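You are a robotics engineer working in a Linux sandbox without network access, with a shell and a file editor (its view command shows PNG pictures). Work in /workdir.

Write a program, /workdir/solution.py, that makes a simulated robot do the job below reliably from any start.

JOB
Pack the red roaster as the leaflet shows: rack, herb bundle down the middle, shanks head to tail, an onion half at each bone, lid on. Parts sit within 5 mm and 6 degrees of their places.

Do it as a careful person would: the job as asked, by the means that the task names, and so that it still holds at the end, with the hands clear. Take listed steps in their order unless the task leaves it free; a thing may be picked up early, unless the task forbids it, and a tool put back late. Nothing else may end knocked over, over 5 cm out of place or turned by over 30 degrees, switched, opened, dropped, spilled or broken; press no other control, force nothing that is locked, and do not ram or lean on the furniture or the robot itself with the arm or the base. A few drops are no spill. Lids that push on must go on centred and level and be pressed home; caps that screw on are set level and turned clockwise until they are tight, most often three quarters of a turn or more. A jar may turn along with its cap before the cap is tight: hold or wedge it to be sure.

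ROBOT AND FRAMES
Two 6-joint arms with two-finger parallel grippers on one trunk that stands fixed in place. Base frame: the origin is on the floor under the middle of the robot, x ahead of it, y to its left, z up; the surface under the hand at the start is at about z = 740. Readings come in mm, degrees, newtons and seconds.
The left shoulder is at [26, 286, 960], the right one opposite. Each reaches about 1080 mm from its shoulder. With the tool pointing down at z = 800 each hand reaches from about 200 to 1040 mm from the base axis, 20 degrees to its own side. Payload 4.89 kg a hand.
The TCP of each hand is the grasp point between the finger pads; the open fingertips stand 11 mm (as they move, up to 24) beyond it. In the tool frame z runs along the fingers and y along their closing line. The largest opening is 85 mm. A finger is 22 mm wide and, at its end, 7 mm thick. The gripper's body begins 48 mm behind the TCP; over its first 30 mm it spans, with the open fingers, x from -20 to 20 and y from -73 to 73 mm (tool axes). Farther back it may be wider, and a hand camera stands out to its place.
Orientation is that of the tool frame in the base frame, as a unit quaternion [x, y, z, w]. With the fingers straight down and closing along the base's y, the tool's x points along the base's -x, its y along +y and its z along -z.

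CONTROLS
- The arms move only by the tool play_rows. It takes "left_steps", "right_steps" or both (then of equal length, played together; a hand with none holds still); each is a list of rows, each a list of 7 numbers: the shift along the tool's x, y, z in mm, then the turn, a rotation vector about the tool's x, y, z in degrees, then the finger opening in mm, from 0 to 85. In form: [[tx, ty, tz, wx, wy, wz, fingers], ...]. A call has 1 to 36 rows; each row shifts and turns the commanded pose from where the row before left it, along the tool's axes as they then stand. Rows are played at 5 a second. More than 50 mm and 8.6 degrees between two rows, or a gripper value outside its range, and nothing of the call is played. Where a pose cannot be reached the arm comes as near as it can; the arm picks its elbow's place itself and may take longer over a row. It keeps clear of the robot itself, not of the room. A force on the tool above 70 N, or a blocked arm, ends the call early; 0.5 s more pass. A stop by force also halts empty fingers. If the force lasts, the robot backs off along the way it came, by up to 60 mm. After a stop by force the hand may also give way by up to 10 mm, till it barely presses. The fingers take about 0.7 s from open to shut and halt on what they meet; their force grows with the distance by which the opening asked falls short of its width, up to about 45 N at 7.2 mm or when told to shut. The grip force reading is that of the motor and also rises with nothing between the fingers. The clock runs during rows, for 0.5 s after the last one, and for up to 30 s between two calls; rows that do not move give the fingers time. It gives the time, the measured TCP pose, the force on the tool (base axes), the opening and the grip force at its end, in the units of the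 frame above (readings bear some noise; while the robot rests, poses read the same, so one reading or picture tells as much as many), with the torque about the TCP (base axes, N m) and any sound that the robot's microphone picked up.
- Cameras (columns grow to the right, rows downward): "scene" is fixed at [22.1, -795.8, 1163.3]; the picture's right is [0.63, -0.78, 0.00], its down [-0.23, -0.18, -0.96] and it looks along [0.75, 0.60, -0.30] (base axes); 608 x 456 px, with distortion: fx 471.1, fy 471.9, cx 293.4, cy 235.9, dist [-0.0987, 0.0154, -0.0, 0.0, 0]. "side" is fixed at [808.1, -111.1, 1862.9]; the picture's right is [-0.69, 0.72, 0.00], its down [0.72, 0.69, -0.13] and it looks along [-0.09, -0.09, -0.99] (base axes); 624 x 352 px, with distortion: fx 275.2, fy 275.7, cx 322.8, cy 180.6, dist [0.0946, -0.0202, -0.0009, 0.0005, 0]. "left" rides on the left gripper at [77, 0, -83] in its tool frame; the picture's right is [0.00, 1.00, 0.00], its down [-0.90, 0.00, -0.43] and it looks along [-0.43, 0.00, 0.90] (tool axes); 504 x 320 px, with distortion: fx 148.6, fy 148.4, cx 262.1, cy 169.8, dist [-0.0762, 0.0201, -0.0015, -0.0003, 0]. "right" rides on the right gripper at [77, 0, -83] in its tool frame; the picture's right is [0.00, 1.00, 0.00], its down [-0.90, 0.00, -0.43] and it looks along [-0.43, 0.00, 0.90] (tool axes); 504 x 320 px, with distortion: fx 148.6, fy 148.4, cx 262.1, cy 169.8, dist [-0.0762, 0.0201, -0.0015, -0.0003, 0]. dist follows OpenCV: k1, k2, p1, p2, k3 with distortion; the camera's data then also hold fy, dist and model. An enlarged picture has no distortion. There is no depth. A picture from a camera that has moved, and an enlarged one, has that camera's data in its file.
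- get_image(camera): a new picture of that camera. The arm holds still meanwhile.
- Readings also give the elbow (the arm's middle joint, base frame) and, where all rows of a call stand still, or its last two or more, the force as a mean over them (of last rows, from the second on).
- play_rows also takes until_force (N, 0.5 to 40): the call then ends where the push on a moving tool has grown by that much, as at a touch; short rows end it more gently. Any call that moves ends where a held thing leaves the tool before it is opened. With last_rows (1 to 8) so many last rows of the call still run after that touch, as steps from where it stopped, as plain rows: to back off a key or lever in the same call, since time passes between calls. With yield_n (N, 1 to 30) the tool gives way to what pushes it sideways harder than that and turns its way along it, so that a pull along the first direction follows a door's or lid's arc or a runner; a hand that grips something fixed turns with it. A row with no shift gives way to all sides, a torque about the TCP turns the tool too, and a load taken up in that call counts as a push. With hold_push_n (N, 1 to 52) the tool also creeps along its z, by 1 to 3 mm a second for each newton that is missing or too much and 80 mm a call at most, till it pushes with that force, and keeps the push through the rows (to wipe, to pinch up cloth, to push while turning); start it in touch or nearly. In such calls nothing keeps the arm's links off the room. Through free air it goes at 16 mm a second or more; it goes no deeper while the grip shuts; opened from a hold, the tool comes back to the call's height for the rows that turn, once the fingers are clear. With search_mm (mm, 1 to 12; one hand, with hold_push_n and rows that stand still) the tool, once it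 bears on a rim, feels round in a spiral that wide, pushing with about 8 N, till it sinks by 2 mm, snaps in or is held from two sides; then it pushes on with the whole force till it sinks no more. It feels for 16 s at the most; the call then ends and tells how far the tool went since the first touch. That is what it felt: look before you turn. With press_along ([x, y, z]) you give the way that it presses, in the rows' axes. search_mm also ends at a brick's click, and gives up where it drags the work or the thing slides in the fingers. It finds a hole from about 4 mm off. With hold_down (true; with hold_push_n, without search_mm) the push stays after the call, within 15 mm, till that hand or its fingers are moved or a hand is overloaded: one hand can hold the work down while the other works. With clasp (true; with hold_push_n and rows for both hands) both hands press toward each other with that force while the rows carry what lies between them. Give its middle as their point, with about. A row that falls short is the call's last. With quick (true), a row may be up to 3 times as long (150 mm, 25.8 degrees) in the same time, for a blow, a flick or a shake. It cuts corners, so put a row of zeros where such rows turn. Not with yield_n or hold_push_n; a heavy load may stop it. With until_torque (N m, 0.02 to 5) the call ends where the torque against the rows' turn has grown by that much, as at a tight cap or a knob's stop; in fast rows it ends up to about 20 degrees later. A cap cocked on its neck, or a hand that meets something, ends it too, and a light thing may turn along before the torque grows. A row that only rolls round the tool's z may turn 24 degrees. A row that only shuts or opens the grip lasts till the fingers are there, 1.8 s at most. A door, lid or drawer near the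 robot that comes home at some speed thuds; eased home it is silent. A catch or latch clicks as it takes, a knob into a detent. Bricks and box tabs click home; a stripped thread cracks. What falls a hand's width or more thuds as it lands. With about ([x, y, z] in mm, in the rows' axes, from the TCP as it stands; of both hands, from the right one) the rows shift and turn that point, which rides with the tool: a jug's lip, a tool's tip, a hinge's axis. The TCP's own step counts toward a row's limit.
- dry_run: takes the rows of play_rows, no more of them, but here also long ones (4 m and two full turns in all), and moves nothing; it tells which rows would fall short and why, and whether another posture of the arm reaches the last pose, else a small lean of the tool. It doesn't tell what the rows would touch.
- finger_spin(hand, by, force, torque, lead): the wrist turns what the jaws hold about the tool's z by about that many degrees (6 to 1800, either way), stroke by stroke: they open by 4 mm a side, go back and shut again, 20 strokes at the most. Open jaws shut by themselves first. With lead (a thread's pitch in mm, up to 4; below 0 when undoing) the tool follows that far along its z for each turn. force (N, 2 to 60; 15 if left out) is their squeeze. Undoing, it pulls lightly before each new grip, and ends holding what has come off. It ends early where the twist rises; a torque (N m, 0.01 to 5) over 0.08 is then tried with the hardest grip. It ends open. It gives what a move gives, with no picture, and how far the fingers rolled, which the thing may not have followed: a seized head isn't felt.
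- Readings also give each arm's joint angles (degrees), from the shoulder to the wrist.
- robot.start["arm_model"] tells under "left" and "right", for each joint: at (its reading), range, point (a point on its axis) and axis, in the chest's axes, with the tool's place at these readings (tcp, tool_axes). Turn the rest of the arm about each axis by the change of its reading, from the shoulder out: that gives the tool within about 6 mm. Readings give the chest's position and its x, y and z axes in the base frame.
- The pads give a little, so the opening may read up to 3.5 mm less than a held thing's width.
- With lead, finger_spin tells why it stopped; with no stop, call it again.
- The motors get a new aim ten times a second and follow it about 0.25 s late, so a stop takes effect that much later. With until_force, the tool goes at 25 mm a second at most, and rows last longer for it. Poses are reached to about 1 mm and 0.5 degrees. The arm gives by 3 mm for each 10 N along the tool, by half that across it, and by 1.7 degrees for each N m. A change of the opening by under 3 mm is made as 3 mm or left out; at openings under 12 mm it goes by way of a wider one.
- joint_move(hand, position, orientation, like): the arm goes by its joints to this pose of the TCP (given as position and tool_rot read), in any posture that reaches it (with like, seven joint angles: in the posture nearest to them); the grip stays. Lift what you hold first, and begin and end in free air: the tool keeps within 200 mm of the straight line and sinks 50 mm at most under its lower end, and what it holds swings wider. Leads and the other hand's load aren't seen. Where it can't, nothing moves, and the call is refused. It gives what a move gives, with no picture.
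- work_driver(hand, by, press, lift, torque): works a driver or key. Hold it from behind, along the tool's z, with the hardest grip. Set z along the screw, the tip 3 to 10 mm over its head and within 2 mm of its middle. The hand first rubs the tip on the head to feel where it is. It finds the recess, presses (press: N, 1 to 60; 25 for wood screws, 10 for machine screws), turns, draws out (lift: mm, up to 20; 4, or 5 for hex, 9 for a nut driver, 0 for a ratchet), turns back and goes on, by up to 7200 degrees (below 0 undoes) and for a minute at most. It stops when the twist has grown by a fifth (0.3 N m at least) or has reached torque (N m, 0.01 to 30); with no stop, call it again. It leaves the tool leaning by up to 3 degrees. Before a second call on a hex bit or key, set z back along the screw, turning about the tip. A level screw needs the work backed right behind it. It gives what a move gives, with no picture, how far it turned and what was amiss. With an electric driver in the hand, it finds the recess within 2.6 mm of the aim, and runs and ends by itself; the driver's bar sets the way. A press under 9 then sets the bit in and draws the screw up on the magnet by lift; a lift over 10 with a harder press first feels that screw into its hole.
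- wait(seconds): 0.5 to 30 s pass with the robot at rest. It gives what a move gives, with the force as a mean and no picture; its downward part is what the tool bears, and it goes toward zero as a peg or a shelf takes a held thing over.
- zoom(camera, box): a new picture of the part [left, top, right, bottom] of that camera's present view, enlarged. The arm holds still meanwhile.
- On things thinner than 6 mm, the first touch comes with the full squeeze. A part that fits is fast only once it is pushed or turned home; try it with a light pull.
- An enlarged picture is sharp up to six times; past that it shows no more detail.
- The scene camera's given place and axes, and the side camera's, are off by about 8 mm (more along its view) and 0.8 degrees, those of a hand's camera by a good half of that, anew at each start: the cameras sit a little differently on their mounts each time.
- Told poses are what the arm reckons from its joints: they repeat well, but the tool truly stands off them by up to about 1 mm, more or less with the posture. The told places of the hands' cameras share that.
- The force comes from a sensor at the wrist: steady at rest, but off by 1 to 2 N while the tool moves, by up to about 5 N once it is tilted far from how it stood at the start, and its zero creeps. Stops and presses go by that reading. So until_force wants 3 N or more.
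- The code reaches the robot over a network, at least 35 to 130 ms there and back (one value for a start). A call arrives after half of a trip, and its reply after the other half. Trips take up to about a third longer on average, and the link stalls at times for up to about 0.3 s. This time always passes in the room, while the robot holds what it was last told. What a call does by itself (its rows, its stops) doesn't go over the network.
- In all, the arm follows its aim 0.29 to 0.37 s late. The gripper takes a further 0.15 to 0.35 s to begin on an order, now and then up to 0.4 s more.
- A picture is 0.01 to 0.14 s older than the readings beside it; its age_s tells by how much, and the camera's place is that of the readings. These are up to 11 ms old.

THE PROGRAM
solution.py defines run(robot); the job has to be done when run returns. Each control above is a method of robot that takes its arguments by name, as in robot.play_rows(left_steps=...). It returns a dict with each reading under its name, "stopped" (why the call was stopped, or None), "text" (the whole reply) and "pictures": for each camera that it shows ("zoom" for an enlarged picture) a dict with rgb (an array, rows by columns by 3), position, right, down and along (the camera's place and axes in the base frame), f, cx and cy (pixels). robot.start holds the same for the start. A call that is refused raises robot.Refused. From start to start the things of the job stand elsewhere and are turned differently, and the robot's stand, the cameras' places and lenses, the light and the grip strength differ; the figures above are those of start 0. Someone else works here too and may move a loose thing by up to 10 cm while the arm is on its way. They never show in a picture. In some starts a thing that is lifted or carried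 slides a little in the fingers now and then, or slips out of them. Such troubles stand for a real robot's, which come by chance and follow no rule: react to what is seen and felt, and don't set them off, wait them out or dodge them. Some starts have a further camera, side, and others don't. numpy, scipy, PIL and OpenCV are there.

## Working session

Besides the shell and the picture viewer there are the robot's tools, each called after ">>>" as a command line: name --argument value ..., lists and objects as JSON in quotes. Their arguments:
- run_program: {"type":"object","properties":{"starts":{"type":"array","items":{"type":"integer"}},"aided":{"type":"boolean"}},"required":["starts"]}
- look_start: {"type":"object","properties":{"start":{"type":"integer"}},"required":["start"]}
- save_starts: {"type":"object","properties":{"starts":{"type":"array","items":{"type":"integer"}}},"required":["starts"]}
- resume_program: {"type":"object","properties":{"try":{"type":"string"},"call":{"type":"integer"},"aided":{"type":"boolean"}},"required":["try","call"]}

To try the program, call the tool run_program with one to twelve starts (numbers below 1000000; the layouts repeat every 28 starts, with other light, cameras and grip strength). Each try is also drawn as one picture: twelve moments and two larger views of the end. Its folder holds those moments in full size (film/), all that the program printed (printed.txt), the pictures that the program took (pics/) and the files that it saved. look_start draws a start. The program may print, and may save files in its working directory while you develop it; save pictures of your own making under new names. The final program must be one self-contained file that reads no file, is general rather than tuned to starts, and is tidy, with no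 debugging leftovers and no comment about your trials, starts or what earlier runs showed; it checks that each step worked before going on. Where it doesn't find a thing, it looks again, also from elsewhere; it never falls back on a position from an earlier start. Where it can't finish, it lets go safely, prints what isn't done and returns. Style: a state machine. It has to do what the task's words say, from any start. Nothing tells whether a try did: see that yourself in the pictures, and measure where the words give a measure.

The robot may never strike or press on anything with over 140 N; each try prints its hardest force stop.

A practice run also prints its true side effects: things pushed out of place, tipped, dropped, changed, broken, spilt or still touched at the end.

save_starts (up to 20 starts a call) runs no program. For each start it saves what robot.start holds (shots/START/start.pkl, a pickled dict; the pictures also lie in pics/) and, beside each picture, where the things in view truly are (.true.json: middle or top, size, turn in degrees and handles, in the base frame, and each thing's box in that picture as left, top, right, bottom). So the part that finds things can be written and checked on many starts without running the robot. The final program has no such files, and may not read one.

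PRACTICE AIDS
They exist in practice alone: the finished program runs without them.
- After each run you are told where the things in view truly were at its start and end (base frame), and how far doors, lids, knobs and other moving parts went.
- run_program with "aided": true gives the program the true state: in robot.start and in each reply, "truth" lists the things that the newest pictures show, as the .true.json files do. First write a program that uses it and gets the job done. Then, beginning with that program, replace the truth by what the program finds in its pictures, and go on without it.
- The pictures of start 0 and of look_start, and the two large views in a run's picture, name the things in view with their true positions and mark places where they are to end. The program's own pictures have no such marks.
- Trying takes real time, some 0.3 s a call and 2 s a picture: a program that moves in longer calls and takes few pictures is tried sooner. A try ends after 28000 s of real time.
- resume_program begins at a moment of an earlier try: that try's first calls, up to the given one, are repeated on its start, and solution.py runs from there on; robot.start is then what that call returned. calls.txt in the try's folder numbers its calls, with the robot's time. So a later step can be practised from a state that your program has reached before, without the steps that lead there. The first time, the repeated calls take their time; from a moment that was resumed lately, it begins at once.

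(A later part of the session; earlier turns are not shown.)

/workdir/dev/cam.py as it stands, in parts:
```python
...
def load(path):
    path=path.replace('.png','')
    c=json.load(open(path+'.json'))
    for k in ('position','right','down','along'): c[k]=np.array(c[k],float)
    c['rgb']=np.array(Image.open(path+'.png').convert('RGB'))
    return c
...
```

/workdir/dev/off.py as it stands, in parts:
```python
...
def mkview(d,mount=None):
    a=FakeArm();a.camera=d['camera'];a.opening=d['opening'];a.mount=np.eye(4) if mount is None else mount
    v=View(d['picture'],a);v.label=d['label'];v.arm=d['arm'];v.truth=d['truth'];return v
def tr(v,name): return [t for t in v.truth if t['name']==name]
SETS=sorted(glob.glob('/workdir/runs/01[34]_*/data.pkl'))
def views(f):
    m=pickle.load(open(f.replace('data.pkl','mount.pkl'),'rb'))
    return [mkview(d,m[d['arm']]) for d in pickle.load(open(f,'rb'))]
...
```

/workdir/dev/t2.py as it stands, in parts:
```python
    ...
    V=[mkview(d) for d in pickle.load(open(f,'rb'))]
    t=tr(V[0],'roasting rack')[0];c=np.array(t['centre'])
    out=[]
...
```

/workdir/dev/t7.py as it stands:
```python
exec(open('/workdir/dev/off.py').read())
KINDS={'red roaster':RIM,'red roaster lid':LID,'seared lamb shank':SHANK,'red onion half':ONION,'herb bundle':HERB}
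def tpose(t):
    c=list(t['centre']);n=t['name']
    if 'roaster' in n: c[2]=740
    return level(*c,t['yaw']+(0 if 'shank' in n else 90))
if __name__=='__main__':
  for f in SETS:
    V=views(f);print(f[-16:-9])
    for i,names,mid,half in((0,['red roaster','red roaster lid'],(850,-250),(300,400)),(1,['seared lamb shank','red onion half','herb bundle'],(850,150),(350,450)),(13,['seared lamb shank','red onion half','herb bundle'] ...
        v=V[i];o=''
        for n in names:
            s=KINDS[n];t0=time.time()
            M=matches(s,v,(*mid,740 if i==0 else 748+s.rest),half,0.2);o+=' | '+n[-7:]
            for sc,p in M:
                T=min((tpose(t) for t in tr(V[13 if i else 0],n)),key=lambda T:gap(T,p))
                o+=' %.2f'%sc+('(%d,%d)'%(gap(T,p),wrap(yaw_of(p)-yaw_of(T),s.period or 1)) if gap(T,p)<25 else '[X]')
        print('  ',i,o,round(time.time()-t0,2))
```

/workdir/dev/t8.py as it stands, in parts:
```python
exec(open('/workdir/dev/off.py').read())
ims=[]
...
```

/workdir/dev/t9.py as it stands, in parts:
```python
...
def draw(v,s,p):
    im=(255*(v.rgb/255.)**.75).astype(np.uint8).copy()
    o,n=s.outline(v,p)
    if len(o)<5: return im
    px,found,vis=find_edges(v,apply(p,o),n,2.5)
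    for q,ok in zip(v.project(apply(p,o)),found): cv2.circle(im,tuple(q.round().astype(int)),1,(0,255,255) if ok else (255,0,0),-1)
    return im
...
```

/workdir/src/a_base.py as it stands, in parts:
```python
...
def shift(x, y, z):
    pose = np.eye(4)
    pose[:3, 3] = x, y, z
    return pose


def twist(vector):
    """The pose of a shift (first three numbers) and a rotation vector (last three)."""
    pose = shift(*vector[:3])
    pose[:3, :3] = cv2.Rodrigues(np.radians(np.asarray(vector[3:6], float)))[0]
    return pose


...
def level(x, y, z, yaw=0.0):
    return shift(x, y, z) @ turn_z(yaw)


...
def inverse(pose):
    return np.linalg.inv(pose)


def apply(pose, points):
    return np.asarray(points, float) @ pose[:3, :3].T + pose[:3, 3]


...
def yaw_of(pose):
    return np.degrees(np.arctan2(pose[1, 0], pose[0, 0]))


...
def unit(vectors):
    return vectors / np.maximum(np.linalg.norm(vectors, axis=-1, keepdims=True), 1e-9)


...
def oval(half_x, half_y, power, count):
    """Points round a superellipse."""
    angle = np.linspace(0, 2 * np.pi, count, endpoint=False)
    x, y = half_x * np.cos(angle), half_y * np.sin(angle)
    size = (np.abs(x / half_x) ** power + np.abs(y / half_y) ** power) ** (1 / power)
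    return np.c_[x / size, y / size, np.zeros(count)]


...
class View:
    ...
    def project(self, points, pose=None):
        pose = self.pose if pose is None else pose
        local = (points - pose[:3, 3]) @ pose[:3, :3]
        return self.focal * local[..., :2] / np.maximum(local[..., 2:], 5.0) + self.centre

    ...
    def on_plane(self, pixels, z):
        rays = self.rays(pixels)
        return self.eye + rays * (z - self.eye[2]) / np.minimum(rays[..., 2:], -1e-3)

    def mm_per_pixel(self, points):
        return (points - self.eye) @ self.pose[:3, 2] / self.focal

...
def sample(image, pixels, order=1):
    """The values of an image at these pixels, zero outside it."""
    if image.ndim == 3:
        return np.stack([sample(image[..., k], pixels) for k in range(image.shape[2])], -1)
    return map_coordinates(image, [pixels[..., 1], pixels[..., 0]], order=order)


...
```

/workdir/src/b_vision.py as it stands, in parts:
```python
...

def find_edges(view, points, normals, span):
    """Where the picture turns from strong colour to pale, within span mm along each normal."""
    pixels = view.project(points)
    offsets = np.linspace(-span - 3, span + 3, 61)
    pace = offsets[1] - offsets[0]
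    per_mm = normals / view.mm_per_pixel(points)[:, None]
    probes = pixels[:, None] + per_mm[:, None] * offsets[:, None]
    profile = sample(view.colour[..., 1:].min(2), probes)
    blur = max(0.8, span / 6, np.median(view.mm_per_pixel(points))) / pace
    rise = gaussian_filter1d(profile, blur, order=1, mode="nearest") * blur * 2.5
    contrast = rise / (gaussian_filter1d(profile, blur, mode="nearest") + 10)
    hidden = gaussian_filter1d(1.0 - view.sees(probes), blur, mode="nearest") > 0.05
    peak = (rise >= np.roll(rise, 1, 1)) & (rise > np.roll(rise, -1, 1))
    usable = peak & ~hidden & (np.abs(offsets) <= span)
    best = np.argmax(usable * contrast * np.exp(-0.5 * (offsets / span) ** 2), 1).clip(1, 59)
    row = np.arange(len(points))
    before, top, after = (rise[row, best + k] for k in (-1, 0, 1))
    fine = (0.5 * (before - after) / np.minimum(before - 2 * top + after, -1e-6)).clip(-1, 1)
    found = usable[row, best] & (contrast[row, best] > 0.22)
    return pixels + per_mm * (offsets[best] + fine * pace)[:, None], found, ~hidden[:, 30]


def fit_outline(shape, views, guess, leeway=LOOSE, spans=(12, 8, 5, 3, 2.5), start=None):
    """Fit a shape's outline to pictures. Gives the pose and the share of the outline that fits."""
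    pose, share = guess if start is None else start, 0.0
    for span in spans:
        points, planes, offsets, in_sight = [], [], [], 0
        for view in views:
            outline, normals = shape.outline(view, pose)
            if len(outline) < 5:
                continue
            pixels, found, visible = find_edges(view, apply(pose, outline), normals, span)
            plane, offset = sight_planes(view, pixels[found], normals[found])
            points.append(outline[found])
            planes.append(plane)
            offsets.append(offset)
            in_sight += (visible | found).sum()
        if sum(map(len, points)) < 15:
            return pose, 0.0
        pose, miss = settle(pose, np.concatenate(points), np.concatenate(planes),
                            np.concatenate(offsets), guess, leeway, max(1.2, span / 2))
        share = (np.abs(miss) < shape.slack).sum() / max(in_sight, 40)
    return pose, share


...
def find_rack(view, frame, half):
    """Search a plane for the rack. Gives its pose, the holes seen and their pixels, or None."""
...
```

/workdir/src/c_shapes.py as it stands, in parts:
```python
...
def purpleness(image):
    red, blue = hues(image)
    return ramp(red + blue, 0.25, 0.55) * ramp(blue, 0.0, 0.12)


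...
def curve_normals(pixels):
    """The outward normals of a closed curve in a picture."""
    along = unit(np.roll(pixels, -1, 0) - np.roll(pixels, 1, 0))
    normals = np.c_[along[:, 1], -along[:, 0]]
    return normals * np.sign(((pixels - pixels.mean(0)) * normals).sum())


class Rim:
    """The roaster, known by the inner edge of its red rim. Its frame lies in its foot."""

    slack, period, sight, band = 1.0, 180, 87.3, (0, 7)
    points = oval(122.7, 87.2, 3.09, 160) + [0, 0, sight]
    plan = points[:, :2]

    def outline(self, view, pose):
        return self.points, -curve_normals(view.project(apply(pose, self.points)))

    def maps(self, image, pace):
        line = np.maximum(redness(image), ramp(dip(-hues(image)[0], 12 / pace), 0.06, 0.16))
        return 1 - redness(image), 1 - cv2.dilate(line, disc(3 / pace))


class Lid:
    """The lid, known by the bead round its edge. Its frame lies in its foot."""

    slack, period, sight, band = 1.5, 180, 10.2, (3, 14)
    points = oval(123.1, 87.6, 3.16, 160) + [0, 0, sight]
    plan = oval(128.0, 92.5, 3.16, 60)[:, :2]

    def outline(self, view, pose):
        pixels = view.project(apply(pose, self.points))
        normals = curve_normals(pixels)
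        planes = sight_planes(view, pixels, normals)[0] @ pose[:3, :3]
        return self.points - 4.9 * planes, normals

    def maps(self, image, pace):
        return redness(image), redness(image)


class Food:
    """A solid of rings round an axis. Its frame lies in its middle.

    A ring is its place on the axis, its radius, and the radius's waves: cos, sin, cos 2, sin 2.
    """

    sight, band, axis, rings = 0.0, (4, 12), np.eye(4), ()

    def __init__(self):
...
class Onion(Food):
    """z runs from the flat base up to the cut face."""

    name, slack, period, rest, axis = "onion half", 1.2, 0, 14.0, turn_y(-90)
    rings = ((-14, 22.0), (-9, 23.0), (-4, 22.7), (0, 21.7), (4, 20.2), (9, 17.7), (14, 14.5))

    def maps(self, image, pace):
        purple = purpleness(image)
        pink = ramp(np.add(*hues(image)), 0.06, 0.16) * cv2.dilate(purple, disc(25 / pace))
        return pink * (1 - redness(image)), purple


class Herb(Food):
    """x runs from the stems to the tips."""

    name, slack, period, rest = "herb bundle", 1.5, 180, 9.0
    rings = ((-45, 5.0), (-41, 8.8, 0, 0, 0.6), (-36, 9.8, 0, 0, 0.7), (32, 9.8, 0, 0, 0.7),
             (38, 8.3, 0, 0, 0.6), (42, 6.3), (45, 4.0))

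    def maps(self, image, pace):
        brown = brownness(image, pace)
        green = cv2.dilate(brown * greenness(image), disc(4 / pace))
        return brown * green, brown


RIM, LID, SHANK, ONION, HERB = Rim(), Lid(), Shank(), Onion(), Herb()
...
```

View /workdir/pics/m2.png

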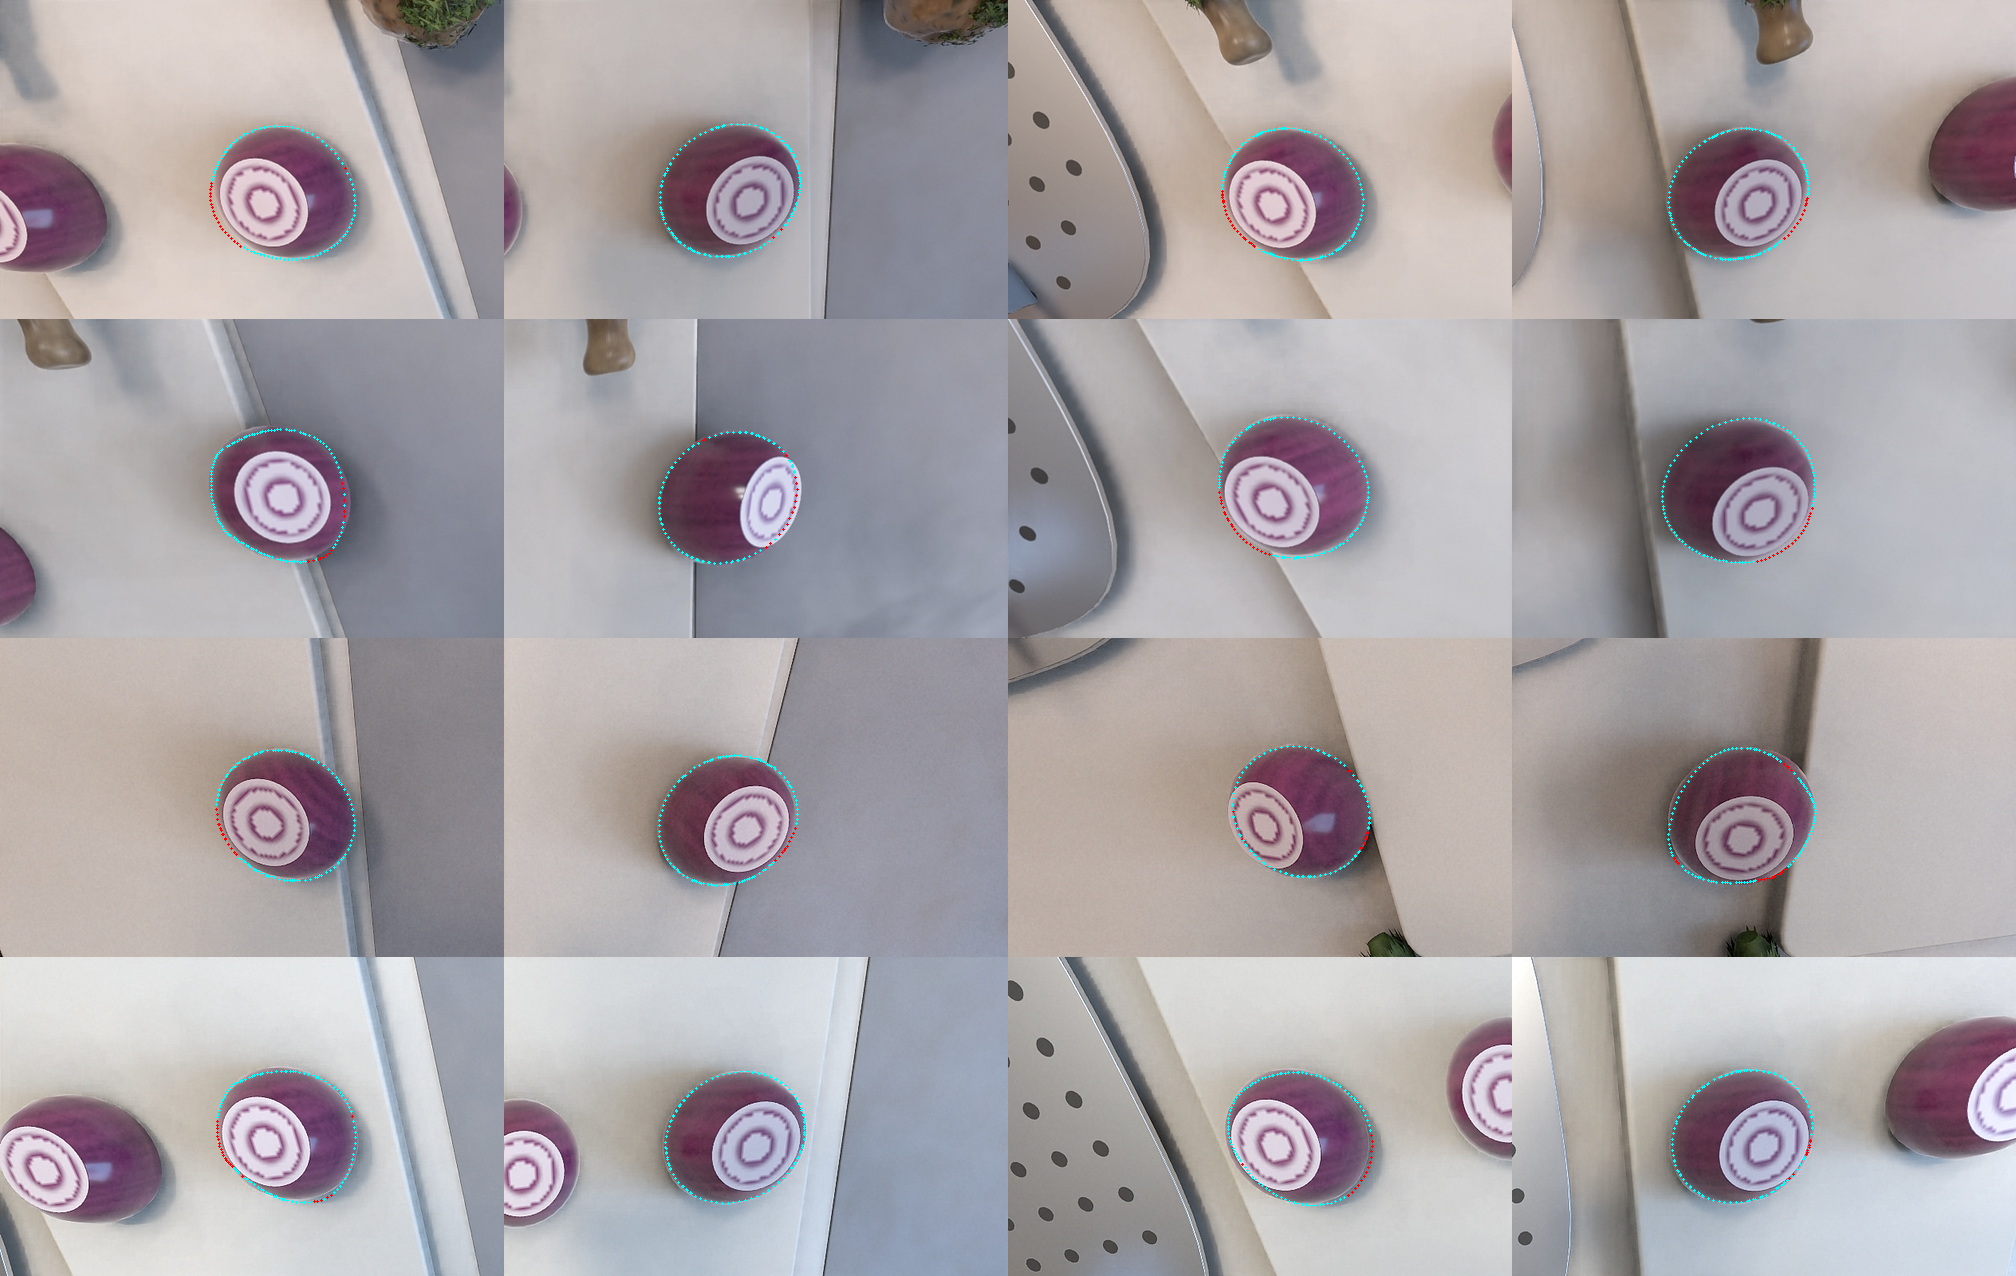

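View /workdir/pics/m.png

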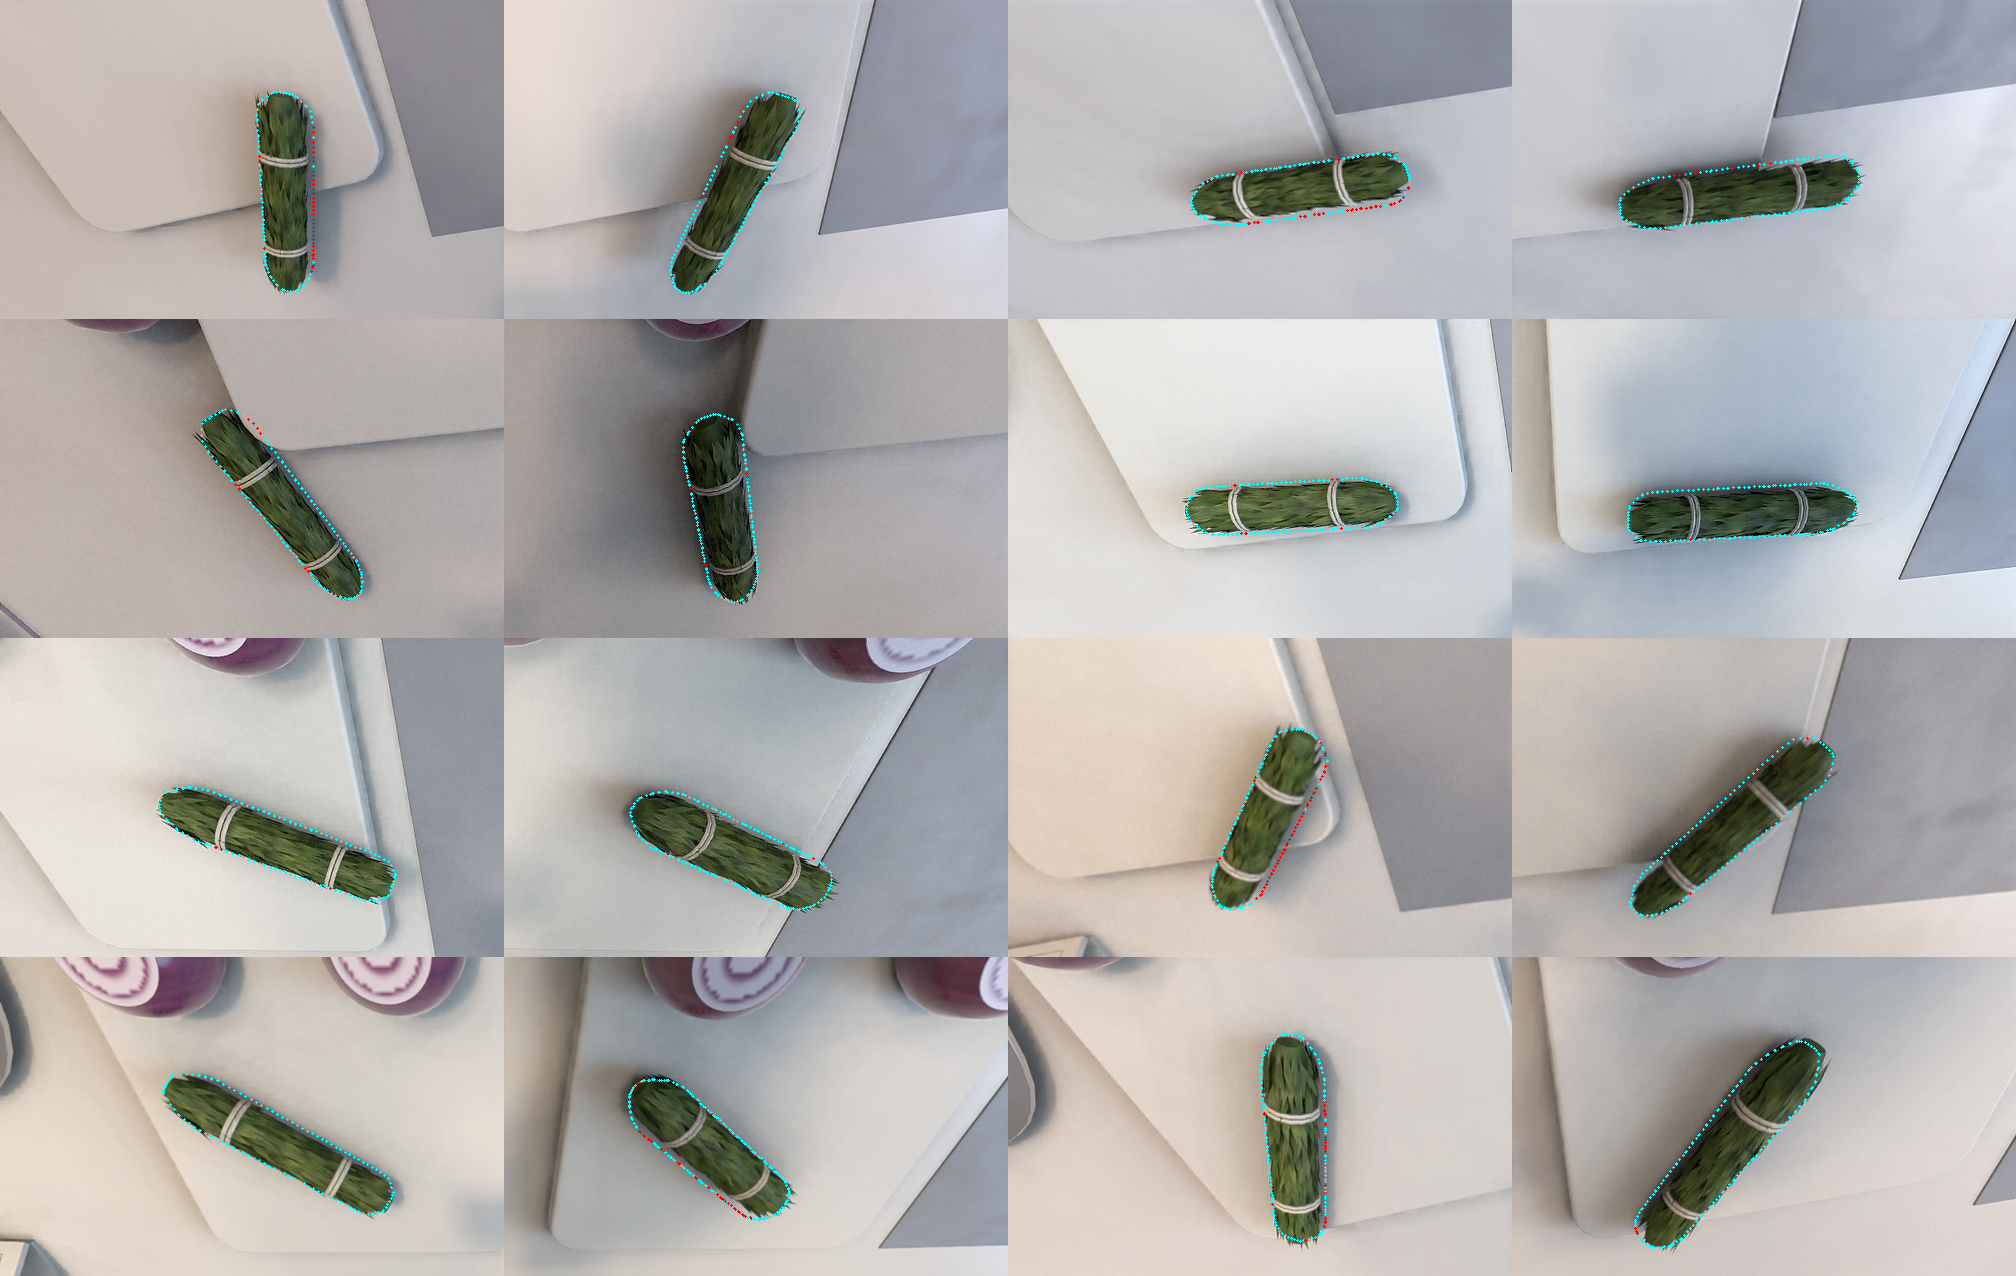

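```bash
cd /workdir && python3 - <<'E'
s=open('src/c_shapes.py').read()
s=s.replace('''    def maps(self, image, pace):
        purple = purpleness(image)''','''    face = oval(14.7, 14.7, 2, 48) + [0, 0, 14]

    def outline(self, view, pose):
        """The outline of the skin, and the edge of the cut face where skin shows beyond it."""
        points, normals = super().outline(view, pose)
        eye = apply(inverse(pose), view.eye)
        skin_shows = unit(self.face - [0, 0, -4]) @ unit(eye) > 0.25
        keep = points[:, 2] < 12
        if eye[2] < 0.4 * np.linalg.norm(eye):
            return points[keep], normals[keep]
        inward = -curve_normals(view.project(apply(pose, self.face)))
        return np.r_[points[keep], self.face[skin_shows]], np.r_[normals[keep], inward[skin_shows]]

    def maps(self, image, pace):
        purple = purpleness(image)''').replace("(14, 14.5))\n\n    face","(14, 14.5))\n    face")
s=s.replace('''class Rim:
''','''class Shape:
    @staticmethod
    def pallor(colour):
        """What rises across the outline, from the part to its ground."""
        return colour[..., 1:].min(-1)


class Rim(Shape):
''').replace("class Lid:","class Lid(Shape):").replace("class Food:","class Food(Shape):")
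s=s.replace('''    def outline(self, view, pose):
        pixels = view.project(apply(pose, self.points))
        normals = curve_normals(pixels)
        planes''','''    @staticmethod
    def pallor(colour):
        return 150 * (colour[..., 1] + 4) / (colour[..., 0] + 4)

    def outline(self, view, pose):
        pixels = view.project(apply(pose, self.points))
        normals = curve_normals(pixels)
        planes''')
s=s.replace('''((-45, 5.0), (-41, 8.8, 0, 0, 0.6), (-36, 9.8, 0, 0, 0.7), (32, 9.8, 0, 0, 0.7),
             (38, 8.3, 0, 0, 0.6), (42, 6.3), (45, 4.0))''','''((-45, 4.5), (-41, 8.0), (-36, 8.8), (32, 8.8), (38, 7.8), (42, 6.0), (45, 4.0))''')
open('src/c_shapes.py','w').write(s)
s=open('src/b_vision.py').read()
s=s.replace("def find_edges(view, points, normals, span):","def find_edges(shape, view, points, normals, span):").replace("sample(view.colour[..., 1:].min(2), probes)","shape.pallor(sample(view.colour, probes))").replace("find_edges(view, apply(pose, outline), normals, span)","find_edges(shape, view, apply(pose, outline), normals, span)")
open('src/b_vision.py','w').write(s)
E
sed -i 's/find_edges(v,/find_edges(s,v,/' dev/t9.py
cat > dev/t10.py <<'E'
__name__='x'
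exec(open('/workdir/dev/t7.py').read())
sel=sys.argv[1];s={'onion':ONION,'herb':HERB,'shank':SHANK}[sel]
D=[]
for f in SETS:
    V=views(f)
    for i in range(14,24,2):
        n=V[i].label
        if sel not in n: continue
        vs=V[i:i+2];c=vs[0].on_plane(vs[0].size/2,765)
        t=min(tr(vs[0],n),key=lambda t:np.linalg.norm(np.array(t['centre'][:2])-c[:2]))
        if t['tilt']==0: D.append((vs,tpose(t)))
C=type(s)
for it in range(6):
    A=[];E=[];S=[];F=[]
    for vs,T in D:
        p,sh=fit_outline(s,vs,T@shift(0,0,.8),(40,40,.6 if s is ONION else 40,.02,.02,40 if s is not ONION else .02),(4,3,2.5));E.append(apply(inverse(T),p[:3,3]));S.append(sh)
        for v in vs:
            o,n=s.outline(v,p);W=apply(p,o);px,ok,_=find_edges(s,v,W,n,2.5)
            e=((px-v.project(W))*n).sum(1)*v.mm_per_pixel(W)
            a=o[:,2] if s is ONION else o[:,0]
            face=(a>13.9)&(s is ONION)
            F+=list(e[ok&face]);A+=list(zip(a[ok&~face],e[ok&~face]))
    A=np.array(A);R=[]
    for r in C.rings:
        w=np.abs(A[:,0]-r[0])<(2.5 if s is not SHANK else 3)
        d=np.median(A[w,1]) if w.sum()>20 else 0
        R.append((r[0],round(float(r[1]+0.7*d),1),*r[2:]))
    C.rings=tuple(R)
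    if F: k=np.linalg.norm(C.face[0,:2])-np.median(F);C.face=oval(k,k,2,48)+[0,0,14];print('face',k)
    s=C();ONION,HERB,SHANK=[s if type(x) is C else x for x in(ONION,HERB,SHANK)]
    print(np.mean(E,0),np.std(E,0),np.mean(S).round(2),[r[:2] for r in R])
E
python3 dev/t10.py onion; python3 dev/t10.py herb; python3 dev/t10.py shank;python3 dev/t9.py rim
```

```text
face 14.476853211752205
[-0.18  0.28  1.26] [1.09 1.2  0.33] 0.63 [(-14, 21.7), (-9, 22.7), (-4, 22.5), (0, 21.7), (4, 20.5), (9, 18.1), (14, 14.5)]
face 14.445501922592207
[-0.26  0.17  1.35] [1.11 1.16 0.31] 0.65 [(-14, 21.4), (-9, 22.5), (-4, 22.5), (0, 21.7), (4, 20.6), (9, 18.4), (14, 14.5)]
face 14.440610366818108
[-0.31  0.14  1.43] [1.09 1.03 0.51] 0.66 [(-14, 21.1), (-9, 22.3), (-4, 22.5), (0, 21.7), (4, 20.7), (9, 18.6), (14, 14.5)]
face 14.461225070969766
[-0.38  0.16  1.66] [1.14 0.95 0.75] 0.7 [(-14, 20.8), (-9, 22.0), (-4, 22.4), (0, 21.7), (4, 20.8), (9, 18.7), (14, 14.5)]
face 14.426273631194574
[-0.42  0.25  1.84] [1.25 1.08 0.85] 0.74 [(-14, 20.6), (-9, 21.8), (-4, 22.4), (0, 21.8), (4, 20.9), (9, 18.9), (14, 14.5)]
face 14.34557462604316
[-0.47  0.35  1.9 ] [1.34 1.26 0.71] 0.76 [(-14, 20.4), (-9, 21.6), (-4, 22.3), (0, 21.8), (4, 21.0), (9, 19.1), (14, 14.5)]
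[ 0.22 -0.31  4.26] [2.22 2.23 1.17] 0.89 [(-45, 4.4), (-41, 7.7), (-36, 8.9), (32, 8.9), (38, 8.1), (42, 5.9), (45, 3.8)]
[ 0.14 -0.24  4.07] [2.2  2.12 0.87] 0.9 [(-45, 4.2), (-41, 7.5), (-36, 9.0), (32, 8.9), (38, 8.2), (42, 5.9), (45, 3.7)]
[ 0.04 -0.18  3.99] [2.16 2.08 0.72] 0.91 [(-45, 4.2), (-41, 7.3), (-36, 9.0), (32, 8.9), (38, 8.3), (42, 5.9), (45, 3.7)]
[-0.01 -0.18  4.  ] [2.12 2.09 0.73] 0.91 [(-45, 4.1), (-41, 7.2), (-36, 9.0), (32, 8.9), (38, 8.3), (42, 5.9), (45, 3.7)]
[-0.07 -0.19  3.99] [2.08 2.08 0.72] 0.91 [(-45, 4.1), (-41, 7.1), (-36, 9.0), (32, 8.9), (38, 8.3), (42, 5.9), (45, 3.8)]
[-0.12 -0.17  3.96] [2.15 2.05 0.64] 0.9 [(-45, 4.1), (-41, 6.9), (-36, 9.0), (32, 8.9), (38, 8.3), (42, 5.9), (45, 3.8)]
[-0.57  0.33  2.06] [1.21 0.97 1.  ] 0.96 [(-62.5, 4.5), (-59, 12.9), (-55, 17.5), (-50, 20.8), (-44, 23.7), (-37, 25.1), (-30, 25.7), (-22, 26.2), (-14, 24.9), (-6, 23.3), (2, 20.5), (10, 18.3), (18, 15.7), (26, 13.5), (34, 11.3), (41, 9.8), (46, 8.1), (50, 5.5), (54, 5.6), (58, 7.0), (62.5, 6.7)]
[-0.5   0.35  2.38] [1.26 0.98 1.02] 0.96 [(-62.5, 4.1), (-59, 12.7), (-55, 17.3), (-50, 20.7), (-44, 23.7), (-37, 25.0), (-30, 25.5), (-22, 26.1), (-14, 24.7), (-6, 23.2), (2, 20.2), (10, 18.2), (18, 15.5), (26, 13.4), (34, 11.2), (41, 9.7), (46, 8.0), (50, 5.3), (54, 5.6), (58, 7.1), (62.5, 6.5)]
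[-0.46  0.35  2.54] [1.29 0.99 1.03] 0.96 [(-62.5, 3.8), (-59, 12.6), (-55, 17.2), (-50, 20.6), (-44, 23.7), (-37, 24.9), (-30, 25.4), (-22, 26.1), (-14, 24.6), (-6, 23.2), (2, 20.0), (10, 18.1), (18, 15.4), (26, 13.3), (34, 11.2), (41, 9.7), (46, 7.9), (50, 5.1), (54, 5.5), (58, 7.2), (62.5, 6.3)]
[-0.43  0.35  2.6 ] [1.3  0.99 1.04] 0.96 [(-62.5, 3.6), (-59, 12.5), (-55, 17.2), (-50, 20.6), (-44, 23.7), (-37, 24.9), (-30, 25.4), (-22, 26.1), (-14, 24.5), (-6, 23.2), (2, 19.9), (10, 18.0), (18, 15.4), (26, 13.3), (34, 11.2), (41, 9.7), (46, 7.9), (50, 5.1), (54, 5.5), (58, 7.2), (62.5, 6.2)]
[-0.42  0.36  2.64] [1.29 0.99 1.03] 0.96 [(-62.5, 3.5), (-59, 12.5), (-55, 17.2), (-50, 20.6), (-44, 23.7), (-37, 24.9), (-30, 25.4), (-22, 26.1), (-14, 24.5), (-6, 23.2), (2, 19.9), (10, 18.0), (18, 15.4), (26, 13.3), (34, 11.2), (41, 9.7), (46, 7.8), (50, 5.0), (54, 5.5), (58, 7.3), (62.5, 6.1)]
[-0.41  0.36  2.64] [1.3  0.99 1.02] 0.96 [(-62.5, 3.4), (-59, 12.5), (-55, 17.2), (-50, 20.6), (-44, 23.7), (-37, 24.9), (-30, 25.4), (-22, 26.1), (-14, 24.5), (-6, 23.2), (2, 19.8), (10, 18.0), (18, 15.4), (26, 13.3), (34, 11.2), (41, 9.7), (46, 7.8), (50, 5.0), (54, 5.4), (58, 7.3), (62.5, 6.0)]
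start30 | aster 0.98 [-0.9 -0.9  0.1] 1.0 [ 0.1  0.1 -0.4] | r lid 0.88 [-0.3  0.1 -1.2] 0.77 [2.4 0.1 0.8] | r lid 0.88 [-1.2 -1.9 -0.1] 0.93 [ 1.   0.1 -0.2] | r lid 0.89 [ 0.2  0.8 -0.2] 1.0 [0.9 0.4 0.3] 
start56 | aster 0.96 [-0.5 -0.4 -0.5] 1.0 [-0.5  0.  -0.2] | r lid 0.84 [-1.5  0.4 -0. ] 0.74 [1.  1.7 1.2] | r lid 0.84 [-2.2 -2.1  0.3] 0.84 [-0.5  0.5  0.2] | r lid 0.86 [-0.9  0.6  0.1] 1.0 [-0.8  0.   0.4] 
start61 | aster 0.95 [ 0.5 -1.  -0.5] 1.0 [-0.4  0.2 -0.5] | r lid 0.9 [-0.1 -2.1  0.9] 0.85 [ 1.1 -0.3  0.7] | r lid 0.9 [-0.5 -3.2  0.1] 1.0 [0.2 0.4 0. ] | r lid 0.88 [ 0.6 -0.8 -0.2] 1.0 [-0.7  0.3  0.2] 
start62 | aster 0.97 [ 1.1 -0.4  0.6] 1.0 [-0.3 -0.7  0.4] | r lid 0.89 [-1.6  0.5  2.2] 0.63 [3.5 0.4 0.3] | r lid 0.89 [-1.8  1.2  1.2] 1.0 [ 0.8 -0.3  0.1] | r lid 0.89 [ 0.9 -2.2  0.9] 1.0 [ 1.5 -0.5  0. ] 
start63 | aster 0.91 [-0.8 -1.1  0.1] 0.98 [-0.8  0.2  0.1] | r lid 0.88 [-1.1 -0.5 -0.2] 0.84 [1.  1.3 1.2] | r lid 0.88 [-0.8 -2.5  0.2] 0.99 [-0.7  0.3  0.2] | r lid 0.86 [-1.2 -0.1 -0.1] 1.0 [-0.6  0.6  0.3] 
start64 | aster 0.92 [-0.  -0.6  0.5] 1.0 [-1.   0.3 -0.2] | r lid 0.85 [-0.2  1.   0. ] 0.76 [-0.2  2.6  1.3] | r lid 0.85 [-0.1 -1.8  0.2] 0.82 [-0.8  0.5  0.1] | r lid 0.87 [-0.3  1.3  0.1] 1.0 [-1.4  0.2  0.3] 
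start71 | aster 0.96 [-0.1 -0.8  0.4] 1.0 [0.2 0.4 0.1] | r lid 0.89 [-2.3  0.7 -0.3] 0.67 [ 1.7 -1.9 -0.7] | r lid 0.89 [-0.3 -2.   0. ] 0.96 [-1.  -0.6 -0.2] | r lid 0.87 [-2.5  0.9 -0.2] 1.0 [-0.4 -0.6  0. ] 
start72 | aster 0.95 [-0.2 -1.3  0.9] 1.0 [ 0.1  0.3 -0.2] | r lid 0.85 [ 1.5 -1.9  0.1] 0.68 [1.7 3.3 1.3] | r lid 0.85 [0.4 2.  0.1] 0.89 [ 0.5  0.6 -0.1] | r lid 0.88 [ 1.6 -1.9  0.1] 1.0 [0.7 0.2 0.4] 
start75 | aster 0.96 [ 0.6 -0.8 -0.6] 1.0 [-0.3 -0.3  0.2] | r lid 0.86 [ 0.2 -0.1 -0.2] 0.72 [1.6 0.  1.4] | r lid 0.86 [-0.5 -2.8  0. ] 0.99 [-0.1  0.2 -0. ] | r lid 0.86 [ 0.5  0.1 -0.2] 1.0 [-0.1  0.4  0.3] 
start77 | aster 0.95 [-0.7 -0.9  0.2] 0.99 [-1.1  0.3 -0.3] | r lid 0.88 [ 1.2 -0.7 -0.2] 0.75 [0.8 1.2 1.4] | r lid 0.88 [ 1.6  1.7 -0.2] 0.85 [-0.6  0.4  0.2] | r lid 0.84 [ 1.  -1.  -0.2] 1.0 [-0.   0.7  0.7] 
start81 | aster 0.95 [0.9 0.6 0.1] 0.99 [-0.3  0.2  0.2] | r lid 0.88 [ 0.8  1.5 -0. ] 0.87 [0.6 0.3 0.8] | r lid 0.88 [ 0.1  0.1 -0.3] 0.99 [-1.   0.6  0.2] | r lid 0.88 [ 1.3  2.  -0.4] 1.0 [-0.6  0.5  0.2] 
```

```bash
cd /workdir && cat > dev/t11.py <<'E'
exec(open('/workdir/dev/off.py').read())
out={}
for f in SETS:
    V=[mkview(d) for d in pickle.load(open(f,'rb'))];M=pickle.load(open(f.replace('data.pkl','mount.pkl'),'rb'))
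    t=tr(V[0],'roasting rack')[0];c=np.array(t['centre'])
    for arm in('right','left'):
        S=[]
        for v in V:
            if v.label=='rack' and v.arm==arm:
                r=find_rack(v,shift(c[0],c[1],749),(150,150));S.append((v,r[1],r[2]))
        for mode in('pitch','pitch+f','pitch+z'):
            def res(q):
                R=level(q[0],q[1],749.2+q[2],q[3]);o=[]
                for v,P,px in S:
                    W=apply(R,P*[1+q[10]/100,1+q[11]/100,1]);u=v.project(W,v.told@twist(q[4:10]))
                    c0=v.centre;u=c0+(u-c0)*(1+q[12]/100)
                    o.append(((u-px)*v.mm_per_pixel(W)[:,None]).ravel())
                return np.r_[np.concatenate(o),q[2]/(5 if 'z' in mode else .03),q[4:7]/6,q[7:10]/.7,q[12]/(5 if '+f' in mode else .001)]
            r=least_squares(res,np.r_[c[:2],0,yaw_of(r[0]) if mode=='pitch' else y0,np.zeros(9)],loss='soft_l1');y0=r.x[3]
            out.setdefault((mode,arm),[]).append(np.r_[r.x[:2]-c[:2],r.x[2],r.x[4:],np.sqrt(np.mean(r.fun**2))])
for k,v in out.items(): print(k,'\n',np.mean(v,0),'\n',np.std(v,0))
print(np.array(out['pitch+f','left']))
E
python3 dev/t11.py
```

```text
('pitch', 'right') 
 [ 0.06 -0.13  0.    0.35  0.46  2.61 -0.07  0.3  -0.08 -1.59 -2.17  0.    0.13] 
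 [0.36 0.84 0.   1.54 2.33 2.02 0.22 0.34 0.25 1.67 1.68 0.   0.04]
('pitch+f', 'right') 
 [ 0.06 -0.13  0.    0.35  0.47  2.57 -0.07  0.3  -0.08 -1.59 -2.17  0.02  0.13] 
 [0.36 0.84 0.   1.54 2.32 1.97 0.22 0.34 0.25 1.72 1.73 0.16 0.04]
('pitch+z', 'right') 
 [ 0.06 -0.13  0.19  0.35  0.64  2.36 -0.06  0.3  -0.08 -1.55 -2.13 -0.    0.11] 
 [0.36 0.85 0.96 1.57 2.34 4.04 0.23 0.31 0.23 1.87 1.88 0.   0.03]
('pitch', 'left') 
 [-0.19  0.15 -0.    0.01  0.64 -0.63  0.02  0.02  0.01 -1.64 -2.21  0.    0.15] 
 [1.11 1.12 0.   2.84 2.08 4.84 0.21 0.27 0.21 1.94 1.92 0.   0.05]
('pitch+f', 'left') 
 [-0.19  0.15 -0.    0.01  0.63 -0.59  0.03  0.02  0.01 -1.69 -2.25  0.04  0.15] 
 [1.11 1.12 0.   2.84 2.09 4.67 0.22 0.27 0.21 1.97 1.95 0.14 0.05]
('pitch+z', 'left') 
 [-0.19  0.16 -0.54 -0.09  0.3  -0.46  0.02  0.05 -0.03 -1.57 -2.13  0.    0.14] 
 [1.11 1.11 0.47 2.84 2.47 4.48 0.21 0.25 0.22 1.71 1.7  0.   0.04]
[[  1.8    1.81  -0.     2.    -0.56  -6.81  -0.08  -0.26   0.2   -0.51  -1.11  -0.29   0.1 ]
 [  0.66   0.55  -0.    -1.35   2.67   2.13  -0.24   0.1    0.14  -3.3   -3.89   0.04   0.12]
 [ -1.38   0.01  -0.    -2.58   3.38 -11.04   0.07   0.29  -0.24  -0.33  -0.86  -0.06   0.14]
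 [ -0.44  -1.42  -0.01  -1.88   2.05   0.73   0.23  -0.4    0.19  -2.87  -3.4    0.01   0.22]
 [  1.52   0.73  -0.    -0.23  -2.45  -1.78  -0.01  -0.4   -0.33   0.84   0.25   0.03   0.21]
 [ -1.34  -1.44  -0.     7.68  -0.57   0.78  -0.11   0.01  -0.07  -0.87  -1.43   0.11   0.15]
 [  0.58   0.63  -0.     0.5    3.24   7.78   0.21   0.23  -0.27  -6.19  -6.71   0.3    0.22]
 [ -1.58  -0.99  -0.    -2.15   0.22   0.56   0.06   0.31   0.01  -3.51  -4.04   0.07   0.18]
 [ -0.63   1.07  -0.    -2.62   1.38   1.69   0.33   0.34   0.37  -0.02  -0.59   0.11   0.11]
 [ -0.48   1.56  -0.    -0.58  -3.14  -1.46  -0.41  -0.18   0.13  -0.35  -0.95  -0.06   0.12]
 [ -0.8   -0.91   0.     1.35   0.67   0.92   0.25   0.14  -0.01  -1.48  -2.07   0.15   0.08]]
```

```bash
cd /workdir && cat >> dev/t11.py <<'E'
for f,a,b in zip(SETS,out['pitch','right'],out['pitch','left']):
    d=pickle.load(open(f,'rb'));print(f[-16:-9],a[9:11],b[9:11],a[3:6],b[3:6],[t['size'] for t in d[13]['truth'] if 'roast' in t['name']])
import json,collections
S=collections.defaultdict(set)
for f in glob.glob('shots/*/pics/*.true.json'):
    j=json.load(open(f));j=j if isinstance(j,list) else j.get('things',j)
    for t in j: S[t['name']].add(tuple(t['size']))
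print(S)
E
python3 dev/t11.py | tail -12
```

```text
start30 [-2.65 -3.23] [-0.51 -1.12] [-1.38 -0.11  5.82] [ 2.   -0.48 -7.49] [[180.0, 290.0, 88.0], [149.0, 219.0, 62.0], [184.0, 254.0, 60.0]]
start56 [-1.46 -2.  ] [-3.27 -3.86] [ 2.12 -3.65  2.9 ] [-1.34  2.67  2.16] [[180.0, 290.0, 88.0], [149.0, 219.0, 62.0], [184.0, 254.0, 60.0]]
start61 [-1.9  -2.49] [-0.33 -0.86] [0.45 1.83 4.41] [ -2.58   3.4  -11.19] [[180.0, 290.0, 88.0], [149.0, 219.0, 62.0], [184.0, 254.0, 60.0]]
start62 [-2.82 -3.44] [-2.87 -3.39] [-1.58  1.12  0.84] [-1.88  2.05  0.73] [[180.0, 290.0, 88.0], [149.0, 219.0, 62.0], [184.0, 254.0, 60.0]]
start63 [-1.93 -2.56] [0.87 0.28] [2.02 1.21 5.03] [-0.23 -2.45 -1.77] [[180.0, 290.0, 88.0], [149.0, 219.0, 62.0], [184.0, 254.0, 60.0]]
start64 [-0.98 -1.57] [-0.79 -1.35] [-0.34  0.93  4.01] [ 7.68 -0.57  0.84] [[180.0, 290.0, 88.0], [149.0, 219.0, 62.0], [184.0, 254.0, 60.0]]
start71 [-0.64 -1.24] [-6.03 -6.54] [2.19 4.59 1.1 ] [0.51 3.22 8.04] [[180.0, 290.0, 88.0], [149.0, 219.0, 62.0], [184.0, 254.0, 60.0]]
start72 [-2.83 -3.39] [-3.46 -3.98] [-0.33 -3.9   3.4 ] [-2.15  0.21  0.58] [[180.0, 290.0, 88.0], [149.0, 219.0, 62.0], [184.0, 254.0, 60.0]]
start75 [-4.62 -5.22] [ 0.05 -0.52] [-0.33  0.42  1.65] [-2.61  1.37  1.77] [[180.0, 290.0, 88.0], [149.0, 219.0, 62.0], [184.0, 254.0, 60.0]]
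start77 [1.65 1.07] [-0.36 -0.96] [-1.56  2.31 -0.76] [-0.58 -3.13 -1.6 ] [[180.0, 290.0, 88.0], [149.0, 219.0, 62.0], [184.0, 254.0, 60.0]]
start81 [0.69 0.16] [-1.39 -1.98] [2.62 0.36 0.35] [1.35 0.67 1.03] [[180.0, 290.0, 88.0], [149.0, 219.0, 62.0], [184.0, 254.0, 60.0]]
defaultdict(<class 'set'>, {'red roaster': {(180.0, 290.0, 88.0)}, 'roasting rack': {(149.0, 219.0, 62.0)}, 'seared lamb shank': {(125.0, 54.0, 52.0)}, 'red onion half': {(46.0, 46.0, 28.0)}, 'herb bundle': {(21.0, 90.0, 18.0)}, 'red roaster lid': {(184.0, 254.0, 60.0)}, 'white prep board': {(150.0, 340.0, 12.0)}})
```

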